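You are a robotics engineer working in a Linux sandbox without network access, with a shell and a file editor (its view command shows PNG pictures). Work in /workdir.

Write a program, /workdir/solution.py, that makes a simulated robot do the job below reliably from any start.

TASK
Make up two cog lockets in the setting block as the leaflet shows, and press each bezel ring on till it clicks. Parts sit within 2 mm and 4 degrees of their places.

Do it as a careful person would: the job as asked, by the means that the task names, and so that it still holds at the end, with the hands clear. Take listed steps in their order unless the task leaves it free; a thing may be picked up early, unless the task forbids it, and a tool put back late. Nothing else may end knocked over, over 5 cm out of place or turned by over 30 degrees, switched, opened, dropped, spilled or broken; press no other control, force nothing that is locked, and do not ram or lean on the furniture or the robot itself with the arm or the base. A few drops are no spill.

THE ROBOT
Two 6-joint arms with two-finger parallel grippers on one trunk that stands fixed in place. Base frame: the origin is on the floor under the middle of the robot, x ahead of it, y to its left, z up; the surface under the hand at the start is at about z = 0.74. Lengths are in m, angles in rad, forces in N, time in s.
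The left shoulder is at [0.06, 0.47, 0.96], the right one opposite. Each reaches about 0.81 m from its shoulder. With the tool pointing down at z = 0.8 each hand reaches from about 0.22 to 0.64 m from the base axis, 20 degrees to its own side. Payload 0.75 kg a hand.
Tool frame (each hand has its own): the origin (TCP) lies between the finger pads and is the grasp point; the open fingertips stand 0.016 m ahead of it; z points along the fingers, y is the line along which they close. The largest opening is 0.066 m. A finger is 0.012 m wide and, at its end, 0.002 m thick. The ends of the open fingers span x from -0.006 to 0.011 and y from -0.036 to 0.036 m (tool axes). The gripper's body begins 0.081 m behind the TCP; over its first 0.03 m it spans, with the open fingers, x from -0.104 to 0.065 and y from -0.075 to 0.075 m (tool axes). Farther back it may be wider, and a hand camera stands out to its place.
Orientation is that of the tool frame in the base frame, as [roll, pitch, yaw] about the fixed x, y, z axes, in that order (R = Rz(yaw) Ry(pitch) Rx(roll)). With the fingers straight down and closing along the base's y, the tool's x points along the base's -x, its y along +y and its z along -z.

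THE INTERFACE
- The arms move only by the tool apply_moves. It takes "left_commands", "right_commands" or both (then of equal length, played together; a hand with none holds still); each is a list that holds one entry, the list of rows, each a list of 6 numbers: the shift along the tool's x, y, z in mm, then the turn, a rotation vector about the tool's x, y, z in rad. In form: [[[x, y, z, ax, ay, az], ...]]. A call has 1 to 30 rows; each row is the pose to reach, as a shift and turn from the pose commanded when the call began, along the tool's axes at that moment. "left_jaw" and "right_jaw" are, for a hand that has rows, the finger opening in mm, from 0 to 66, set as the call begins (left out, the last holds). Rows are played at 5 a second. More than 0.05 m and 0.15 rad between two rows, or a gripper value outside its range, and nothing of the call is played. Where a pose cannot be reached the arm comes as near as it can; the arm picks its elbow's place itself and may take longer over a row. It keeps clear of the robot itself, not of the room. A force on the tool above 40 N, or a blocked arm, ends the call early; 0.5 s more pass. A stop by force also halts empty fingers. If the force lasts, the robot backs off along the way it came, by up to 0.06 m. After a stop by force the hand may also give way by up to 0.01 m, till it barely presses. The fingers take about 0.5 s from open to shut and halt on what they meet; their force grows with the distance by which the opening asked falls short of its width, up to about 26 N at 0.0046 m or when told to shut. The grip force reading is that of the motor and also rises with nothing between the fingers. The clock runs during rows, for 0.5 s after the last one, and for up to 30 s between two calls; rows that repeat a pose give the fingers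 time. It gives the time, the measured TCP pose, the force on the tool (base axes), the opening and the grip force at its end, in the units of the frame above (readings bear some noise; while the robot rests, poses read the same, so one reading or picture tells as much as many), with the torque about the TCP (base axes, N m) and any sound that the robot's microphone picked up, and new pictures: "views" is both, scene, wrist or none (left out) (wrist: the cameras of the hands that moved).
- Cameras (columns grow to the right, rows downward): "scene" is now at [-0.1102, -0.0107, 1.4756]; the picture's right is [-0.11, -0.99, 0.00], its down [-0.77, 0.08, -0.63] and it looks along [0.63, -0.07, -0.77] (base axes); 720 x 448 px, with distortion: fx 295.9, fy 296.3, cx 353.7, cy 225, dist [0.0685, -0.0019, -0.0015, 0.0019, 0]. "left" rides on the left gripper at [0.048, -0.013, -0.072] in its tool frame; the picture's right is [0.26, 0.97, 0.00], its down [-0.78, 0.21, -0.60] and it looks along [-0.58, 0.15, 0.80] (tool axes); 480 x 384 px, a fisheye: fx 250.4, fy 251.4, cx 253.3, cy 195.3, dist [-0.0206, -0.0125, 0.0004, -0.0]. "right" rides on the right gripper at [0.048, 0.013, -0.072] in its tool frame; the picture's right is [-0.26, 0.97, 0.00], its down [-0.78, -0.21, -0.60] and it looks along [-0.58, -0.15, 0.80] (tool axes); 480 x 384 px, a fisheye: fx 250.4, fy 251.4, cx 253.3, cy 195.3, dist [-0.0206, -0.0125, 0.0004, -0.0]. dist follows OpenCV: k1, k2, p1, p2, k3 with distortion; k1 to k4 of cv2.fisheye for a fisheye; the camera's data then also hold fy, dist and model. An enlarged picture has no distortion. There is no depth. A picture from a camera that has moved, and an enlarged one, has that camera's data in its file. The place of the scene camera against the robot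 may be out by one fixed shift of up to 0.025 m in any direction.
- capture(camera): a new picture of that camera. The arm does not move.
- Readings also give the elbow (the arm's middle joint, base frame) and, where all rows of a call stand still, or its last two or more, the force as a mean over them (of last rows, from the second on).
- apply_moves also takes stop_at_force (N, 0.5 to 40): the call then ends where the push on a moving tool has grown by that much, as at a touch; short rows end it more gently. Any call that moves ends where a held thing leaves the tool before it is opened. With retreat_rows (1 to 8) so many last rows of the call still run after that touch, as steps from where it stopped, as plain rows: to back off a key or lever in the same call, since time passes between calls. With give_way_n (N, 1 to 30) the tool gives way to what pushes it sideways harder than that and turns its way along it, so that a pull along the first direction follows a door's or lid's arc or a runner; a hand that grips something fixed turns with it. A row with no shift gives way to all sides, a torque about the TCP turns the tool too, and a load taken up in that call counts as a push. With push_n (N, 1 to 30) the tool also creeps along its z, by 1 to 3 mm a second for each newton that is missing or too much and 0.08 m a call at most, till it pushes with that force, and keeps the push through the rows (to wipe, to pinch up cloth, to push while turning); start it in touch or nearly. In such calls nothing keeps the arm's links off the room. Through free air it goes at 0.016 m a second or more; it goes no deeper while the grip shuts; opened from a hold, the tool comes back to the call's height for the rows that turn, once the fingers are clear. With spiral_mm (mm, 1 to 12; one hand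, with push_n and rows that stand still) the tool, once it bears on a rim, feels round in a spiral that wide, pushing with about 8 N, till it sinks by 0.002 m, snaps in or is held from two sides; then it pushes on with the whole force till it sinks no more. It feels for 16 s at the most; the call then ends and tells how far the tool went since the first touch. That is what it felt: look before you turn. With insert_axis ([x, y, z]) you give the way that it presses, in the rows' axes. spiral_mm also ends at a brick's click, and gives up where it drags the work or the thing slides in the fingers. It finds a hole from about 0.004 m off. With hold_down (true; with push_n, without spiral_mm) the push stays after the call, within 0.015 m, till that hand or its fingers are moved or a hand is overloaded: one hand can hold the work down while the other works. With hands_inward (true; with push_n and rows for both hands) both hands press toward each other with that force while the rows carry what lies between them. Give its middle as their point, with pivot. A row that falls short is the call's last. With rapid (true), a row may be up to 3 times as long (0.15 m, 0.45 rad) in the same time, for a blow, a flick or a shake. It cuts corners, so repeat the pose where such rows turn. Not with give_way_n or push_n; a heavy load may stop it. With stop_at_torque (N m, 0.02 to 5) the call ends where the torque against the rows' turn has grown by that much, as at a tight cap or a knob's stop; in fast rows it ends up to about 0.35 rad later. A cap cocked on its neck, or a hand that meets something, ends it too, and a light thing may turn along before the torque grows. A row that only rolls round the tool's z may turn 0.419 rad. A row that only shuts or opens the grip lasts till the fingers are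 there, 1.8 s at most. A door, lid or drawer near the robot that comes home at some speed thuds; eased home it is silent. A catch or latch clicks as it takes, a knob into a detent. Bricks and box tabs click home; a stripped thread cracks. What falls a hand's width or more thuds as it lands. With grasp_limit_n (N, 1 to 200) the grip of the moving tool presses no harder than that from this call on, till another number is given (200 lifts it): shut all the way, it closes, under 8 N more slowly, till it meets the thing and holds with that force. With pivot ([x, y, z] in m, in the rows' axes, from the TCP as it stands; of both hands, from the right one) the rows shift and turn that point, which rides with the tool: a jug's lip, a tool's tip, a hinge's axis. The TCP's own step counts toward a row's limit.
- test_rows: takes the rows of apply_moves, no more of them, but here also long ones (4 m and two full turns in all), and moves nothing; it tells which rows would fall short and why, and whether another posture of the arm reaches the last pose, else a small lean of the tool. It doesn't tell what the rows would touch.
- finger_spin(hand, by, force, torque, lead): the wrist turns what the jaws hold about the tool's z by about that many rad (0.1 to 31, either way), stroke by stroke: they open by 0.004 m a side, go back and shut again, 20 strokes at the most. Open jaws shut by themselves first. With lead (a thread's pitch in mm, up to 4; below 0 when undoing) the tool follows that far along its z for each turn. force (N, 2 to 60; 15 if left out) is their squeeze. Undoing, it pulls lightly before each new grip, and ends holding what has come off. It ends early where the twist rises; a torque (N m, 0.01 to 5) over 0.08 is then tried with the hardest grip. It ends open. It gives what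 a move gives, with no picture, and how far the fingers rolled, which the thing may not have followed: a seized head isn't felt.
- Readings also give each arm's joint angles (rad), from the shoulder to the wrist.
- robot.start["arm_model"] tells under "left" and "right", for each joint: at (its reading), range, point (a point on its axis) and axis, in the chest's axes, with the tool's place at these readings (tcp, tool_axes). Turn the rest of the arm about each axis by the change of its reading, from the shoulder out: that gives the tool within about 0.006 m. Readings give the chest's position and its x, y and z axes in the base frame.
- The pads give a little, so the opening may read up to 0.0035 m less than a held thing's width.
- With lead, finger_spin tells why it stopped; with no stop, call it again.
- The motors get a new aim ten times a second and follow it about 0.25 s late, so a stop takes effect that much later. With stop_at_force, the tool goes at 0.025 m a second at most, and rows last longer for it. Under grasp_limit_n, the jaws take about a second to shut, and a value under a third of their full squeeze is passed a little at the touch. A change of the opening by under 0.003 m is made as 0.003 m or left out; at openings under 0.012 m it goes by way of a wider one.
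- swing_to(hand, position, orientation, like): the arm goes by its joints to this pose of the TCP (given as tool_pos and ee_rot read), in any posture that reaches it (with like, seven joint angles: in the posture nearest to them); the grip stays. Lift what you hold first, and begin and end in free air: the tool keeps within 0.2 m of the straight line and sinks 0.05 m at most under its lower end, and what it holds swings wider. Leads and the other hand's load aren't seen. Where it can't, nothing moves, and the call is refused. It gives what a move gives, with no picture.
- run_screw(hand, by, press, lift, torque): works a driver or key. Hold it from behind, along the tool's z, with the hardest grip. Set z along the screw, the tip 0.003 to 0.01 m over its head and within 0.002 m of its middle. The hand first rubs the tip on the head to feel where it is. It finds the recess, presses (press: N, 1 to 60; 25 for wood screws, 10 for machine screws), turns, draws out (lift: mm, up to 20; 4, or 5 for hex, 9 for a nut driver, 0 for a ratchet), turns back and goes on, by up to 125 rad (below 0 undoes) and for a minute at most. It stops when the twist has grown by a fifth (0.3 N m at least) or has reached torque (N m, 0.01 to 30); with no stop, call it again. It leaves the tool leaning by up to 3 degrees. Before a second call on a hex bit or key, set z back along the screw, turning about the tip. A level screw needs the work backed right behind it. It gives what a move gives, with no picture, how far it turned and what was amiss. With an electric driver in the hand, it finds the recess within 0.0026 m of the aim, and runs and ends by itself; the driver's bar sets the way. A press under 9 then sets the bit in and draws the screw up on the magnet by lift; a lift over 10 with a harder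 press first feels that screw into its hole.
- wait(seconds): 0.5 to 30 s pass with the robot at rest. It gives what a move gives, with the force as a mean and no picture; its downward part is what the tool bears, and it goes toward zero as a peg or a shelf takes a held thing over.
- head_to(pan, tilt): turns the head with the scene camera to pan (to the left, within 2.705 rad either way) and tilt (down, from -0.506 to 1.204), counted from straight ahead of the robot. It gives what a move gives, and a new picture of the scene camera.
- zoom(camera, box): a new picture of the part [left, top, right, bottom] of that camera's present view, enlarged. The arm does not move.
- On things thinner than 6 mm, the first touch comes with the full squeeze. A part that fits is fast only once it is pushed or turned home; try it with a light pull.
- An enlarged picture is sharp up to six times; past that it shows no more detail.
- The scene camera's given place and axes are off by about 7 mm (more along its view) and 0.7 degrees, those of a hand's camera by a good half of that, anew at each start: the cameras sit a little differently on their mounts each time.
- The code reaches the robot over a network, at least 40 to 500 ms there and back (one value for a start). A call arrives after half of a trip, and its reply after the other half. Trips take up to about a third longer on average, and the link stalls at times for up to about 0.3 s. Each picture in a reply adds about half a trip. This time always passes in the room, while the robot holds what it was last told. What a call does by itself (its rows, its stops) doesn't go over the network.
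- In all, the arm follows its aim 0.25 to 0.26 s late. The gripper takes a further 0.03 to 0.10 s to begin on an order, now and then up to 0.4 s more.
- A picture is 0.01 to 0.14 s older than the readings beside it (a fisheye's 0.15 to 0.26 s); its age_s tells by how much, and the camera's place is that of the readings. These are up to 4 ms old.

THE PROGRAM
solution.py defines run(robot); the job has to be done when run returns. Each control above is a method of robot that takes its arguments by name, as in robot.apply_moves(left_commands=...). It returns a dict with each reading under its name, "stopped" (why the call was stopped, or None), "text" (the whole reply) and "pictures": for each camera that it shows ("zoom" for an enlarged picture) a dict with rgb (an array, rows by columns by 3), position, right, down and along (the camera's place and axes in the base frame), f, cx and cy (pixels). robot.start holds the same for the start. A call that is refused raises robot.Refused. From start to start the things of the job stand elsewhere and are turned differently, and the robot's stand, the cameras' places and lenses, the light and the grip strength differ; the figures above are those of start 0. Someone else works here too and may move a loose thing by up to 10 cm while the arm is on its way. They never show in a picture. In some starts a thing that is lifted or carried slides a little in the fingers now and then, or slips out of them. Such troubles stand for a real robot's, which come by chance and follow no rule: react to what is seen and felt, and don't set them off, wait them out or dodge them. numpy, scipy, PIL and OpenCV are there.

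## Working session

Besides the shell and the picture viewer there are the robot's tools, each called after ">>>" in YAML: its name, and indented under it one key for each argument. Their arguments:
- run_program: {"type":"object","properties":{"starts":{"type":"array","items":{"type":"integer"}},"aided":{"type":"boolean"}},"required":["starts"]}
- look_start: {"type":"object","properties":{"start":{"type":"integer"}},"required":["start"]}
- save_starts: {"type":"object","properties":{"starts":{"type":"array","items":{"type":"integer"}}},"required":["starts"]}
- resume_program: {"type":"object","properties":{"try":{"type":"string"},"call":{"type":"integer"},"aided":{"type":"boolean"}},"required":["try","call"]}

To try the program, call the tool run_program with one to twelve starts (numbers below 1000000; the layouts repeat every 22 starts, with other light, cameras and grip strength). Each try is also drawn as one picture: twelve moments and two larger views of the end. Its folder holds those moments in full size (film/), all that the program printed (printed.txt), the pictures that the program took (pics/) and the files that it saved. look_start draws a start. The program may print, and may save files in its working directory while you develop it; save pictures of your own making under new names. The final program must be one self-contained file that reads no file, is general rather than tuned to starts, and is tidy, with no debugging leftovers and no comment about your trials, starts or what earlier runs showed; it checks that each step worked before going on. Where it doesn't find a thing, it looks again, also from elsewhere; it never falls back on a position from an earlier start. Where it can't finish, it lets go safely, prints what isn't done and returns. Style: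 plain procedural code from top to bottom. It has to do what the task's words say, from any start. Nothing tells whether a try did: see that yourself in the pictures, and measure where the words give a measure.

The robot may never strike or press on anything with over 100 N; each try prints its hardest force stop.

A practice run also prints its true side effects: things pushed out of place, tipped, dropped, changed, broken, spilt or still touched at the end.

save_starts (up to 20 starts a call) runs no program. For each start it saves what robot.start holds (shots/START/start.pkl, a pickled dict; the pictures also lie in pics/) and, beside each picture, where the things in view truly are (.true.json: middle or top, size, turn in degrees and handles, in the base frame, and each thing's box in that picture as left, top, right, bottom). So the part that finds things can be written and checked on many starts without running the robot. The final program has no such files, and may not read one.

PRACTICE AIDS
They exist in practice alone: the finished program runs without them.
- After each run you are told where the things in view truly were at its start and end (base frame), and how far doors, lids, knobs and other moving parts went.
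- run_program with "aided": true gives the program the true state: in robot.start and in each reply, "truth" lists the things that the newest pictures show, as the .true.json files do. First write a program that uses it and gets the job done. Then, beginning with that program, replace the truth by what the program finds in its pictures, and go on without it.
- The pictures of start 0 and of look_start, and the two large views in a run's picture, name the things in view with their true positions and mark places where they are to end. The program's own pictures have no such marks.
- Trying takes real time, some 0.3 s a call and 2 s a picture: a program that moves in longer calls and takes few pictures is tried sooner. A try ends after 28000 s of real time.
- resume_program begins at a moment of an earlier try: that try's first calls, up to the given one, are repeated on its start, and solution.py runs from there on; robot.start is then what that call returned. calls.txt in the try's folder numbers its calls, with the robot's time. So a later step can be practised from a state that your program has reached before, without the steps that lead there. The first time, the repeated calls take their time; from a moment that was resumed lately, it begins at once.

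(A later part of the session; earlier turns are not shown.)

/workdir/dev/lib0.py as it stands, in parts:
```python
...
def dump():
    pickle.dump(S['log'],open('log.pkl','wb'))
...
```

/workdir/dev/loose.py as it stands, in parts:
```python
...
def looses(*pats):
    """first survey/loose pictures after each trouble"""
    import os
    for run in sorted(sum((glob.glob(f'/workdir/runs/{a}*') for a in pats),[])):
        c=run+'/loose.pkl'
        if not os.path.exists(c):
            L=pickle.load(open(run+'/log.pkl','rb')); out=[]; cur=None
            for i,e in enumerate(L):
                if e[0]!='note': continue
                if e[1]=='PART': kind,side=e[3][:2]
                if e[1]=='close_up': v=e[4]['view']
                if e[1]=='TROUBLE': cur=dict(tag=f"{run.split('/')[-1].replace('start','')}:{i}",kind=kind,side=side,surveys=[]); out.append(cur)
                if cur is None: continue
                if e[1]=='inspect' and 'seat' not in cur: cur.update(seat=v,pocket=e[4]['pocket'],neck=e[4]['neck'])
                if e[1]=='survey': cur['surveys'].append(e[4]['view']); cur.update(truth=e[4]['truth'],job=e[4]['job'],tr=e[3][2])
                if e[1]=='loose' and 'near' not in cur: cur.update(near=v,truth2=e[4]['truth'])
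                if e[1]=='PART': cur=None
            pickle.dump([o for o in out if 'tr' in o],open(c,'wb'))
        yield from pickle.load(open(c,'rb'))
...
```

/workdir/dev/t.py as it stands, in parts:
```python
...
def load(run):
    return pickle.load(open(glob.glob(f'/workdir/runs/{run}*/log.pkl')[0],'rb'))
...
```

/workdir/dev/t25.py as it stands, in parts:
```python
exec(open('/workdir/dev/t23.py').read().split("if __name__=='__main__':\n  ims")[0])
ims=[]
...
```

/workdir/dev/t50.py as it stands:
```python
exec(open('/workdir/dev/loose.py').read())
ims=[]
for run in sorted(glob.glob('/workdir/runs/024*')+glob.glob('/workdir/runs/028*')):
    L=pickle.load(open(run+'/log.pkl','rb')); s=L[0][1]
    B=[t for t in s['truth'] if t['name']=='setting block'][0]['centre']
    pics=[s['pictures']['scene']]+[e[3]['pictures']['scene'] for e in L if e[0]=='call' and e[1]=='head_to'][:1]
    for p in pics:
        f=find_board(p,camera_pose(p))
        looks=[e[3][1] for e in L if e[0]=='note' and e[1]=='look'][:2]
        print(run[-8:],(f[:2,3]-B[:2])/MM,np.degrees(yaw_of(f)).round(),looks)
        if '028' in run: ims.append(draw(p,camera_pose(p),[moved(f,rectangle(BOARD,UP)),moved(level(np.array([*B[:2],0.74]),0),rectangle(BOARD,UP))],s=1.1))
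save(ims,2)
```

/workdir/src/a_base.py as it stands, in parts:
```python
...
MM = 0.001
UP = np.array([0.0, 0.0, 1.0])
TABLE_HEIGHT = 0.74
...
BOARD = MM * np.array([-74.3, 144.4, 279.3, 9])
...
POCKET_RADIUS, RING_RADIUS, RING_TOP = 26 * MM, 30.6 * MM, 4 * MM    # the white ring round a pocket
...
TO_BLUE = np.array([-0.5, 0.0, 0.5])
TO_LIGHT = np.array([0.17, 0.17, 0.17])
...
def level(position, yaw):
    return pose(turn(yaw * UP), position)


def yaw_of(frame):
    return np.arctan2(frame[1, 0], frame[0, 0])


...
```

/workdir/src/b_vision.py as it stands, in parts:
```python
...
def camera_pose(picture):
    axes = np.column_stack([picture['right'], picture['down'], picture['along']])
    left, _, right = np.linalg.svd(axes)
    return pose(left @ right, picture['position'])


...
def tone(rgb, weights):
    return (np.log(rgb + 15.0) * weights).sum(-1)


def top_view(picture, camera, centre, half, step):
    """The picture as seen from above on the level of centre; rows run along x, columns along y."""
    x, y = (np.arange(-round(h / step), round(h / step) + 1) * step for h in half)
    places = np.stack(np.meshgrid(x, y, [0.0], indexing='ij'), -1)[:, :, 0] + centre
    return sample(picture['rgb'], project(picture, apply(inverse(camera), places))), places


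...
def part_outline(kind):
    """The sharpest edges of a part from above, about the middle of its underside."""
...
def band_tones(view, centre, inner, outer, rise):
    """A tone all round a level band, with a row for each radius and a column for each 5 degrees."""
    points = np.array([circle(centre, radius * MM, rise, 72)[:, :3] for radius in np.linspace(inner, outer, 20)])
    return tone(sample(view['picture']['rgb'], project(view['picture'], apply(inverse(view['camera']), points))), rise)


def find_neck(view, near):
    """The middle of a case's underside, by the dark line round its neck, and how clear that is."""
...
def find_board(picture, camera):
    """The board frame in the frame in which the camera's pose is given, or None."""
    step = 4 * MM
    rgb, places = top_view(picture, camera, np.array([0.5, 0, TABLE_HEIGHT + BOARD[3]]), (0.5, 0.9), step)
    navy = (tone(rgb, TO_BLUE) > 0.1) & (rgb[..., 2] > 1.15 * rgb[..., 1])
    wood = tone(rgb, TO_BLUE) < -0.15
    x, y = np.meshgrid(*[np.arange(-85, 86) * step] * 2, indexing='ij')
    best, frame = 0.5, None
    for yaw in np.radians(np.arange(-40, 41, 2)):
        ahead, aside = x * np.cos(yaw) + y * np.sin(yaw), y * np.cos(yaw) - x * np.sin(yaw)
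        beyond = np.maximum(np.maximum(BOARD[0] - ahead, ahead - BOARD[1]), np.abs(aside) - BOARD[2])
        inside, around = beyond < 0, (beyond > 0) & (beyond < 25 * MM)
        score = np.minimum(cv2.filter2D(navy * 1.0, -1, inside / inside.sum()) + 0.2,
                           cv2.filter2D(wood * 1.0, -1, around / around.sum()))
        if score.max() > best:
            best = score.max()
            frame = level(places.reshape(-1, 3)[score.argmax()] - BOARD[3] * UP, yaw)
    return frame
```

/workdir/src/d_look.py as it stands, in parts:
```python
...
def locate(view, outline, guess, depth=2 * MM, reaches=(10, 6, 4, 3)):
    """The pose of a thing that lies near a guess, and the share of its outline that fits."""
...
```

View /tmp/m.png

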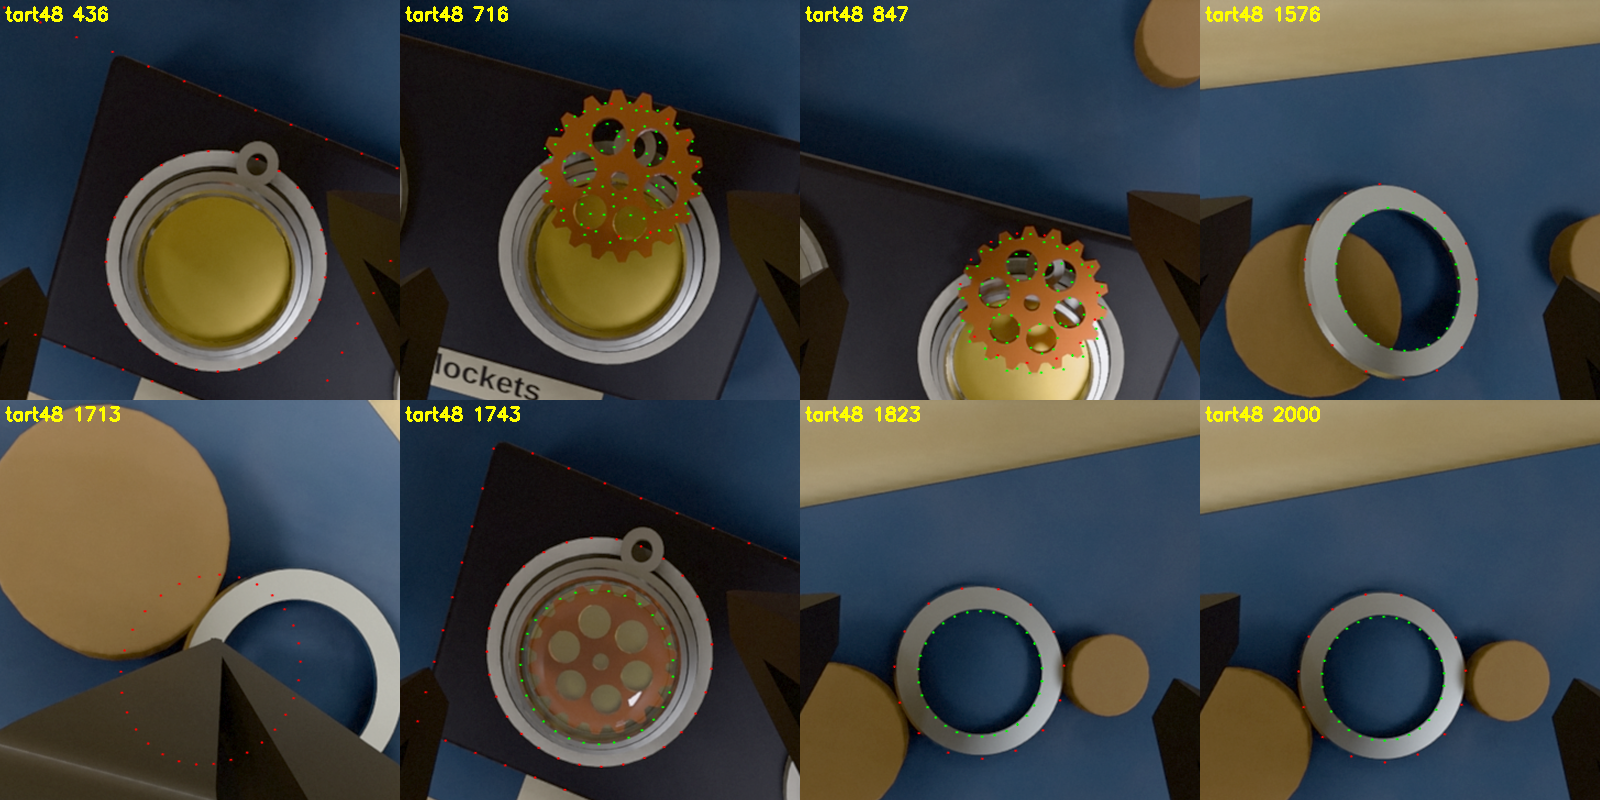

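```bash
cd /workdir && python3 - <<'E'
s=open('dev/t50.py').read()
s=s.replace("B=[t for t in s['truth'] if t['name']=='setting block'][0]['centre']","B=[t for T in [s['truth']]+[e[3].get('truth') or [] for e in L if e[0]=='call'] for t in T if t['name']=='setting block'][0]['centre']")
open('dev/t50.py','w').write(s)
E
python3 dev/t50.py
```

```text
_start22 [-10.   8.] 2.0 [array([-4.45,  6.05,  3.6 ]), array([-19.33,  16.39,  -5.36])]
_start23 [-2.  0.] 2.0 [array([-2.  , -9.88,  0.06]), array([-17.19, -16.83,   8.53])]
_start24 [22. -4.] 0.0 [array([21.78, -5.73, -4.62]), array([23.65, -2.53, -5.17])]
_start25 [22. 16.] 0.0 [array([23.48, 17.18, -0.06]), array([18.03, 13.64, -3.84])]
_start26 [-18.   4.] 0.0 [array([-17.39,  11.38,   1.15]), array([-26.47,  -0.29,  -3.47])]
_start27 [10. -8.] 0.0 [array([ 12.14, -12.49,  -7.76]), array([ 13.14, -12.09,   4.32])]
_start28 [18.  2.] 2.0 [array([22.56, 10.26,  5.13]), array([6.21, 4.56, 2.01])]
_start29 [14. 12.] 0.0 [array([ 9.86, 13.87,  3.09]), array([10.97,  9.66,  1.58])]
_start30 [-2. -2.] 0.0 [array([-4.12, -0.29, -7.65]), array([-0.63,  0.13,  0.76])]
_start31 [ 18. -12.] 2.0 [array([24.97, -9.57,  1.72]), array([  1.87, -18.73,   7.13])]
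_start32 [14. 12.] 0.0 [array([ 6.65, 24.39, -3.48]), array([14.16, 12.29, -0.45])]
_start33 [-6. 14.] 0.0 [array([-13.08,   5.95, -12.99]), array([-9.95, 13.98, -9.31])]
_start48 [ 26. -52.] 2.0 [array([ 28.81, -51.07,   1.63]), array([ 15.75, -57.24,  -8.71])]
_start48 [ 26. -56.] 0.0 [array([ 28.81, -51.07,   1.63]), array([ 15.75, -57.24,  -8.71])]
_start49 [-6. -8.] 0.0 [array([ -5.59, -10.82,   4.89]), array([ -8.46, -10.54,   1.78])]
_start49 [-2. -8.] 0.0 [array([ -5.59, -10.82,   4.89]), array([ -8.46, -10.54,   1.78])]
```

View /tmp/m.png

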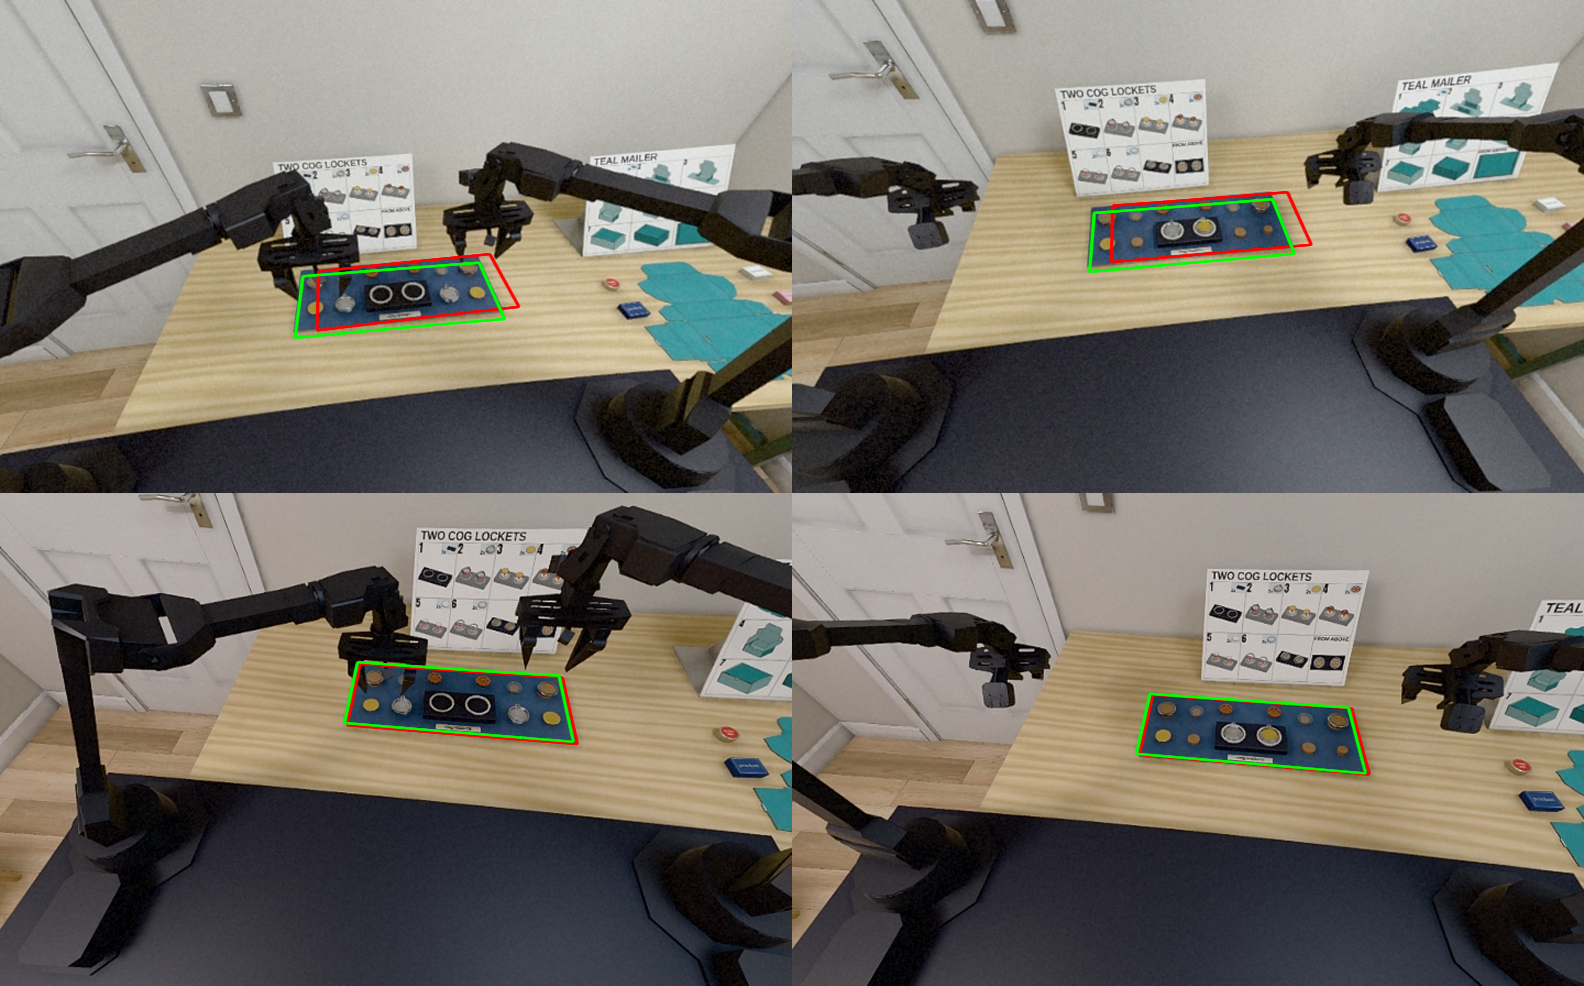

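```bash
cd /workdir && ls shots | tr '\n' ' '; cat > dev/t51.py <<'E'
exec(open('/workdir/dev/loose.py').read())
import os,json
if not os.path.exists('/tmp/scenes.pkl'):
    S=[]
    for run in sorted(glob.glob('/workdir/runs/024*')+glob.glob('/workdir/runs/02[678]*')):
        L=pickle.load(open(run+'/log.pkl','rb')); s=L[0][1]
        B=[t for T in [s.get('truth') or []]+[e[3].get('truth') or [] for e in L if e[0]=='call'] for t in T if t['name']=='setting block']
        if not B: continue
        for p in [s['pictures']['scene']]+[e[3]['pictures']['scene'] for e in L if e[0]=='call' and e[1]=='head_to'][:1]: S.append((run[-11:],p,B[0]['centre']))
    for d in sorted(glob.glob('/workdir/shots/*')):
        s=pickle.load(open(d+'/start.pkl','rb'))
        B=[t for f in glob.glob(d+'/pics/*.true.json') for t in (lambda j: j if isinstance(j,list) else j.get('things',[]))(json.load(open(f))) if t['name']=='setting block']
        if B: S.append((d[-8:],s['pictures']['scene'],B[0]['centre']))
    pickle.dump(S,open('/tmp/scenes.pkl','wb'))
S=pickle.load(open('/tmp/scenes.pkl','rb'))
def fb(picture, camera):
    step = 4 * MM
    rgb, places = top_view(picture, camera, np.array([0.5, 0, TABLE_HEIGHT + BOARD[3]]), (0.5, 0.9), step)
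    blue = tone(rgb, TO_BLUE)
    navy, wood = 1.0 * ((blue > 0.1) & (rgb[..., 2] > 1.15 * rgb[..., 1])), 1.0 * (blue < -0.05)
    x, y = np.meshgrid(*[np.arange(-85, 86) * step] * 2, indexing='ij')
    best, frame = 0.0, None
    for yaw in np.radians(np.arange(-40, 41, 2)):
        ahead, aside = x * np.cos(yaw) + y * np.sin(yaw), y * np.cos(yaw) - x * np.sin(yaw)
        beyond = np.maximum(np.maximum(BOARD[0] - ahead, ahead - BOARD[1]), np.abs(aside) - BOARD[2])
        inside, around = beyond < 0, (beyond > 0) & (beyond < 25 * MM)
        score = cv2.filter2D(navy, -1, inside / inside.sum() - around / around.sum()) * cv2.filter2D(wood, -1, around / around.sum())
        if score.max() > best:
            best = score.max(); sc=score.copy()
            frame = level(places.reshape(-1, 3)[score.argmax()] - BOARD[3] * UP, yaw)
    sc[np.linalg.norm(places[...,:2]-frame[:2,3],axis=2)<0.3]=0
    return frame,best,sc.max()
for tag,p,B in S:
    f,b,b2=fb(p,camera_pose(p)); g=find_board(p,camera_pose(p))
    print(tag,((f[:2,3]-B[:2])/MM).round(),np.degrees(yaw_of(f)).round(),round(b,2),round(b2,2),'old',g is not None and ((g[:2,3]-B[:2])/MM).round(),end=' | ')
E
python3 dev/t51.py
```

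```text
0 1 10 11 2 3 4 5 6 7 8 9 024_start22 [-10.   8.] 2.0 0.58 0.22 old [-10.   8.] | 024_start23 [-2.  0.] 2.0 0.52 0.22 old [-2.  0.] | 024_start24 [22.  4.] 0.0 0.56 0.2 old [22. -4.] | 024_start25 [18. 16.] 0.0 0.53 0.2 old [22. 16.] | 024_start26 [-14.   4.] 0.0 0.55 0.21 old [-18.   4.] | 024_start27 [ 10. -16.] 0.0 0.52 0.22 old [10. -8.] | 024_start28 [18.  2.] 2.0 0.55 0.22 old [18.  2.] | 024_start29 [14.  8.] 0.0 0.52 0.21 old [14. 12.] | 024_start30 [-2. -2.] 0.0 0.57 0.21 old [-2. -2.] | 024_start31 [18. -4.] 0.0 0.5 0.21 old [ 18. -12.] | 024_start32 [18.  8.] 0.0 0.55 0.21 old [14. 12.] | 024_start33 [-6. 14.] 0.0 0.59 0.2 old [-6. 14.] | 026_start44 [30. -8.] 0.0 0.46 0.21 old [ 30. -56.] | 026_start45 [30. -8.] 0.0 0.52 0.23 old [30. -8.] | 026_start46 [14. -8.] 0.0 0.51 0.21 old [14. -8.] | 026_start47 [6. 8.] 0.0 0.58 0.2 old [-2.  4.] | 027_start44 [30. -8.] 0.0 0.46 0.21 old [ 30. -56.] | 027_start45 [30. -8.] 0.0 0.52 0.23 old [30. -8.] | 028_start48 [26. -4.] 0.0 0.48 0.21 old [ 26. -52.] | 028_start48 [26.  0.] 0.0 0.54 0.21 old [ 26. -56.] | 028_start49 [-6. -8.] 0.0 0.6 0.2 old [-6. -8.] | 028_start49 [-6. -8.] 0.0 0.72 0.21 old [-2. -8.] | /shots/0 [ 2. -8.] 0.0 0.53 0.21 old [ 6. -8.] | /shots/1 [ 14. -12.] 0.0 0.5 0.2 old [ 14. -12.] | shots/10 [10.  0.] 0.0 0.53 0.2 old [10.  0.] | shots/11 [54. -2.] 0.0 0.48 0.19 old [54. -2.] | /shots/2 [10. 12.] 0.0 0.49 0.18 old [10. 12.] | /shots/3 [-6. -8.] 0.0 0.58 0.2 old [-10.  -8.] | /shots/4 [ 2. 12.] 0.0 0.6 0.19 old [ 2. 12.] | /shots/6 [18. -6.] 0.0 0.47 0.21 old [18. -6.] | /shots/7 [ 2. -4.] 0.0 0.66 0.2 old [2. 4.] | /shots/8 [10. 22.] 0.0 0.53 0.2 old [ 10. -34.] | /shots/9 [10. -8.] 0.0 0.5 0.2 old [10. -8.] | 
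```

```bash
cd /workdir && python3 - <<'E'
p='src/b_vision.py'; s=open(p).read()
old=s[s.index("    navy = (tone(rgb, TO_BLUE) > 0.1)"):s.index("    x, y = np.meshgrid(*[np.arange(-85, 86)")]
s=s.replace(old,"""    navy = 1.0 * ((tone(rgb, TO_BLUE) > 0.1) & (rgb[..., 2] > 1.15 * rgb[..., 1]))
    wood = 1.0 * (tone(rgb, TO_BLUE) < -0.05)
""")
s=s.replace("best, frame = 0.5, None","best, frame = 0.32, None")
old=s[s.index("        inside, around = beyond < 0"):s.index("        if score.max() > best:")]
s=s.replace(old,"""        inside, around = (part / part.sum() for part in (beyond < 0, (beyond > 0) & (beyond < 25 * MM)))
        score = cv2.filter2D(navy, -1, inside - around) * cv2.filter2D(wood, -1, around)
""")
open(p,'w').write(s)
E
cat > dev/t52.py <<'E'
exec(open('/workdir/dev/loose.py').read())
import os
# inspect views: (tag, kind, side, view, pocket, seat, truth)
def inspects(*pats):
    for run in sorted(sum((glob.glob(f'/workdir/runs/{a}*') for a in pats),[])):
        c=run+'/inspects.pkl'
        if not os.path.exists(c):
            L=pickle.load(open(run+'/log.pkl','rb')); out=[]
            for i,e in enumerate(L):
                if e[0]!='note': continue
                if e[1]=='PART': kind,side=e[3][:2]
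                if e[1]=='close_up': v=e[4]['view']
                if e[1]=='inspect' and 'pocket' in e[4]: out.append(dict(tag=f"{run.split('/')[-1].replace('start','')}:{i}",kind=kind,side=side,view=v,pocket=e[4]['pocket'],seat=e[4].get('seat',e[4].get('neck')),tr=e[3][-1]))
            pickle.dump(out,open(c,'wb'))
        yield from pickle.load(open(c,'rb'))
if __name__=='__main__':
  for o in inspects('024','026','027','028'):
    if o['kind'] not in('bezel','lens'): continue
    view,pocket=o['view'],o['pocket']
    if pocket.shape==(4,4): pocket=pocket[:3,3]
    neck,clear=find_neck(view,pocket); seat=pocket
    found,share=locate(view,part_outline('bezel'),level(seat+9.5*MM*UP,0))
    white=np.median(band_tones(view,pocket+RING_TOP*UP,28,30,TO_BLUE))
    b=band_tones(view,found[:3,3]+5.5*MM*UP,19.2,20.5,TO_BLUE).mean(0)-white
    l=band_tones(view,found[:3,3]+5.5*MM*UP,19.2,24.5,TO_LIGHT)
    print(o['tag'],o['kind'],o['tr'] and o['tr'][1:],'clear %.2f share %.2f off %.1f band %.2f %.2f rough %.3f'%(clear,share,np.hypot(*(found[:3,3]-seat)[:2])/MM,np.median(b),np.percentile(b,20),np.median(l.std(0))))
E
python3 dev/t52.py
```

```text
026_44:1164 lens ([1.7, -1.8, 3.5], 4, 0) clear 0.99 share 0.45 off 2.5 band -0.08 -0.22 rough 0.298
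026_44:1199 lens ([1.7, -1.8, 3.5], 4, 0) clear 0.95 share 0.45 off 2.7 band -0.08 -0.20 rough 0.306
026_44:1225 lens ([1.7, -1.8, 3.5], 4, 0) clear 0.96 share 0.43 off 2.8 band -0.09 -0.24 rough 0.296
026_44:1253 lens ([1.7, -1.8, 3.5], 4, 0) clear 0.97 share 0.47 off 2.7 band -0.08 -0.24 rough 0.289
026_44:1273 lens ([1.7, -1.8, 3.5], 4, 0) clear 0.93 share 0.47 off 2.8 band -0.08 -0.27 rough 0.275
026_44:1293 lens ([1.7, -1.8, 3.5], 4, 0) clear 0.98 share 0.42 off 2.7 band -0.08 -0.21 rough 0.289
026_44:1344 lens ([111.8, 40.6, -21.5], -91, 180) clear 0.81 share 0.66 off 1.0 band -0.15 -0.28 rough 0.125
026_44:1418 bezel ([1.2, 1.3, 2.3], 9, 6) clear 0.24 share 0.39 off 1.3 band 0.02 -0.02 rough 0.084
026_44:1496 bezel ([0.2, 1.4, 2.3], 9, 6) clear 0.21 share 0.40 off 1.1 band 0.03 -0.04 rough 0.074
026_44:1567 bezel ([0.9, -1.9, 3.3], 53, 2) clear 0.20 share 0.29 off 1.8 band 0.03 -0.03 rough 0.140
026_44:1609 bezel ([1.8, -0.9, 3.3], 53, 2) clear 0.21 share 0.24 off 1.7 band 0.03 -0.04 rough 0.163
026_44:1696 bezel ([-1.1, -0.4, 2.3], 116, 1) clear 0.17 share 0.99 off 0.6 band 0.02 -0.05 rough 0.019
026_44:1768 bezel ([-4.8, -78.5, -21.7], -13, 0) clear 0.23 share 0.29 off 1.2 band 0.02 -0.04 rough 0.051
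026_44:1794 bezel ([-4.8, -78.5, -21.7], -13, 0) clear 0.33 share 0.13 off 0.9 band -0.03 -0.18 rough 0.255
026_44:1842 bezel ([89.4, 103.8, -15.7], -14, 14) clear 0.81 share 0.53 off 1.1 band -0.18 -0.27 rough 0.131
026_44:1942 bezel ([92.3, 109.5, -21.7], -12, 0) clear 0.81 share 0.42 off 1.1 band -0.11 -0.29 rough 0.144
026_44:2038 bezel ([89.0, 108.0, -21.7], -11, 0) clear 0.82 share 0.57 off 0.9 band -0.27 -0.32 rough 0.156
026_44:2144 bezel ([76.1, 123.0, -21.7], -41, 0) clear 0.85 share 0.55 off 1.0 band -0.20 -0.28 rough 0.117
026_44:2205 bezel ([80.7, 112.3, -21.7], -41, 0) clear 0.88 share 0.58 off 1.1 band -0.19 -0.31 rough 0.128
026_44:2331 bezel ([-1.8, -0.3, 9.3], -85, 0) clear 0.05 share 0.97 off 0.9 band -0.00 -0.06 rough 0.014
026_44:2402 bezel ([-0.1, -0.2, 0.3], 0, 0) clear 0.17 share 1.00 off 0.9 band -0.02 -0.05 rough 0.019
026_45:1196 lens ([46.6, -90.8, -15.5], -15, 19) clear 0.76 share 0.42 off 1.3 band -0.13 -0.40 rough 0.114
026_45:1292 lens ([-0.0, 1.6, 7.5], 86, 0) clear 0.83 share 0.41 off 1.3 band -0.04 -0.22 rough 0.122
026_45:1361 lens ([1.3, 0.3, 7.5], -23, 0) clear 0.73 share 0.42 off 1.2 band -0.02 -0.19 rough 0.117
026_45:1399 bezel ([10.7, -194.8, -9.7], -13, 0) clear 0.78 share 0.48 off 1.4 band -0.05 -0.20 rough 0.125
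026_45:1451 bezel ([10.0, -192.7, -9.7], -5, 0) clear 0.77 share 0.41 off 1.4 band -0.05 -0.26 rough 0.125
026_45:1503 bezel ([2.8, -78.6, -21.7], 10, 1) clear 0.76 share 0.37 off 1.6 band -0.07 -0.23 rough 0.129
026_45:1577 bezel ([-0.2, 0.6, 9.3], 88, 0) clear 0.05 share 0.78 off 0.3 band 0.02 -0.08 rough 0.024
026_45:1632 bezel ([0.4, -0.1, 0.3], 0, 0) clear 0.12 share 0.74 off 0.7 band 0.02 -0.07 rough 0.023
026_45:1687 bezel ([56.1, 38.0, -9.7], -21, 29) clear 0.76 share 0.42 off 1.3 band -0.04 -0.21 rough 0.109
026_45:1757 bezel ([-5.6, -5.8, 9.3], -25, 15) clear 0.52 share 0.35 off 1.6 band -0.08 -0.18 rough 0.158
026_45:1840 bezel ([0.3, 0.4, 9.3], -25, 0) clear 0.04 share 0.82 off 0.4 band 0.02 -0.09 rough 0.027
026_46:1031 lens ([24.0, -27.0, 6.5], 9, 20) clear 0.75 share 0.34 off 1.4 band -0.12 -0.36 rough 0.133
026_46:1095 lens ([-1.0, 0.0, 10.5], 74, 5) clear 0.80 share 0.28 off 2.3 band -0.07 -0.18 rough 0.132
026_46:1127 lens ([1.0, 1.0, 8.5], 73, 0) clear 0.65 share 0.45 off 2.1 band -0.19 -0.23 rough 0.159
026_46:1177 lens ([52.0, 32.0, -8.5], -18, 46) clear 0.81 share 0.47 off 2.8 band -0.10 -0.29 rough 0.268
026_46:1263 lens ([56.5, 40.0, -10.5], -18, 40) clear 0.79 share 0.46 off 2.9 band -0.10 -0.35 rough 0.258
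026_46:1361 lens ([-3.3, -5.9, 3.5], -24, 0) clear 0.60 share 0.50 off 1.4 band -0.10 -0.26 rough 0.261
026_46:1401 lens ([-3.3, -5.9, 3.5], -24, 0) clear 0.80 share 0.67 off 3.0 band -0.07 -0.29 rough 0.245
026_46:1429 lens ([-3.3, -5.9, 3.5], -24, 0) clear 0.61 share 0.56 off 1.9 band -0.10 -0.25 rough 0.250
026_46:1465 lens ([-3.3, -5.9, 3.5], -24, 0) clear 0.86 share 0.61 off 3.2 band -0.07 -0.31 rough 0.257
026_46:1518 bezel ([57.5, -98.0, -15.7], 8, 15) clear 0.73 share 0.47 off 1.7 band -0.14 -0.23 rough 0.135
026_46:1582 bezel ([0.2, -0.0, 9.3], 20, 0) clear 0.04 share 0.99 off 0.2 band -0.01 -0.04 rough 0.032
026_46:1647 bezel ([-0.2, -1.1, 0.3], 0, 0) clear 0.15 share 0.99 off 0.8 band 0.01 -0.04 rough 0.032
026_46:1712 bezel ([-1.2, 0.0, 4.3], -19, 9) clear 0.26 share 0.57 off 0.5 band -0.02 -0.05 rough 0.026
026_46:1772 bezel ([-0.2, 0.0, 3.3], -19, 8) clear 0.24 share 0.53 off 0.5 band -0.03 -0.05 rough 0.025
026_46:1855 bezel ([-0.2, 1.0, 3.3], -19, 8) clear 0.19 share 0.61 off 0.3 band -0.03 -0.05 rough 0.022
026_46:1895 bezel ([0.8, -0.0, 3.3], -18, 8) clear 0.21 share 0.67 off 1.0 band -0.04 -0.05 rough 0.018
026_46:1971 bezel ([-0.2, 0.0, 3.3], -17, 8) clear 0.24 share 0.56 off 0.9 band -0.02 -0.05 rough 0.052
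026_47:1173 lens ([167.5, -6.7, -30.5], 67, 180) clear 0.68 share 0.46 off 2.2 band -0.14 -0.41 rough 0.154
026_47:1245 lens ([-0.9, 0.5, 7.5], -2, 0) clear 0.74 share 0.53 off 1.0 band -0.07 -0.26 rough 0.129
026_47:1306 bezel ([49.9, -47.8, -10.7], 12, 29) clear 0.71 share 0.42 off 2.2 band -0.20 -0.43 rough 0.148
026_47:1360 bezel ([47.2, -44.2, -9.7], 21, 30) clear 0.61 share 0.52 off 2.9 band -0.16 -0.40 rough 0.166
026_47:1410 bezel ([-16.3, -6.6, 8.3], 55, 19) clear 0.56 share 0.32 off 0.3 band -0.08 -0.68 rough 0.135
026_47:1530 bezel ([-0.2, 0.3, 9.3], 58, 0) clear 0.08 share 1.00 off 0.5 band -0.02 -0.10 rough 0.028
026_47:1628 bezel ([0.1, 0.7, 9.3], -9, 0) clear 0.08 share 0.81 off 0.9 band 0.03 -0.08 rough 0.024
026_47:1698 bezel ([0.1, 0.7, 9.3], -10, 0) clear 0.09 share 0.78 off 1.0 band 0.02 -0.09 rough 0.025
026_47:1763 bezel ([-1.0, -0.7, 0.3], -1, 0) clear 0.09 share 0.82 off 0.7 band 0.03 -0.11 rough 0.023
028_48:1434 lens ([0.0, 0.0, 8.5], -7, 0) clear 0.62 share 0.55 off 1.6 band -0.12 -0.23 rough 0.113
028_48:1529 bezel ([84.0, 161.0, -11.7], -2, 24) clear 0.72 share 0.45 off 1.9 band -0.10 -0.25 rough 0.116
028_48:1631 bezel ([78.0, 150.0, -12.7], -5, 21) clear 0.67 share 0.56 off 1.6 band -0.11 -0.24 rough 0.112
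028_48:1745 bezel ([89.2, 136.5, -21.7], 0, 0) clear 0.72 share 0.41 off 0.5 band -0.13 -0.27 rough 0.128
028_48:1919 bezel ([90.2, 135.5, -21.7], 0, 0) clear 0.66 share 0.53 off 2.7 band -0.11 -0.19 rough 0.184
028_48:2048 bezel ([90.2, 135.5, -21.7], 0, 0) clear 0.79 share 0.40 off 2.7 band -0.10 -0.20 rough 0.153
028_49:1062 lens ([0.0, 0.0, 8.5], -12, 0) clear 0.85 share 0.51 off 1.3 band -0.10 -0.23 rough 0.154
028_49:1145 bezel ([0.0, 0.0, 9.3], -17, 0) clear 0.09 share 0.92 off 0.2 band -0.02 -0.06 rough 0.043
```

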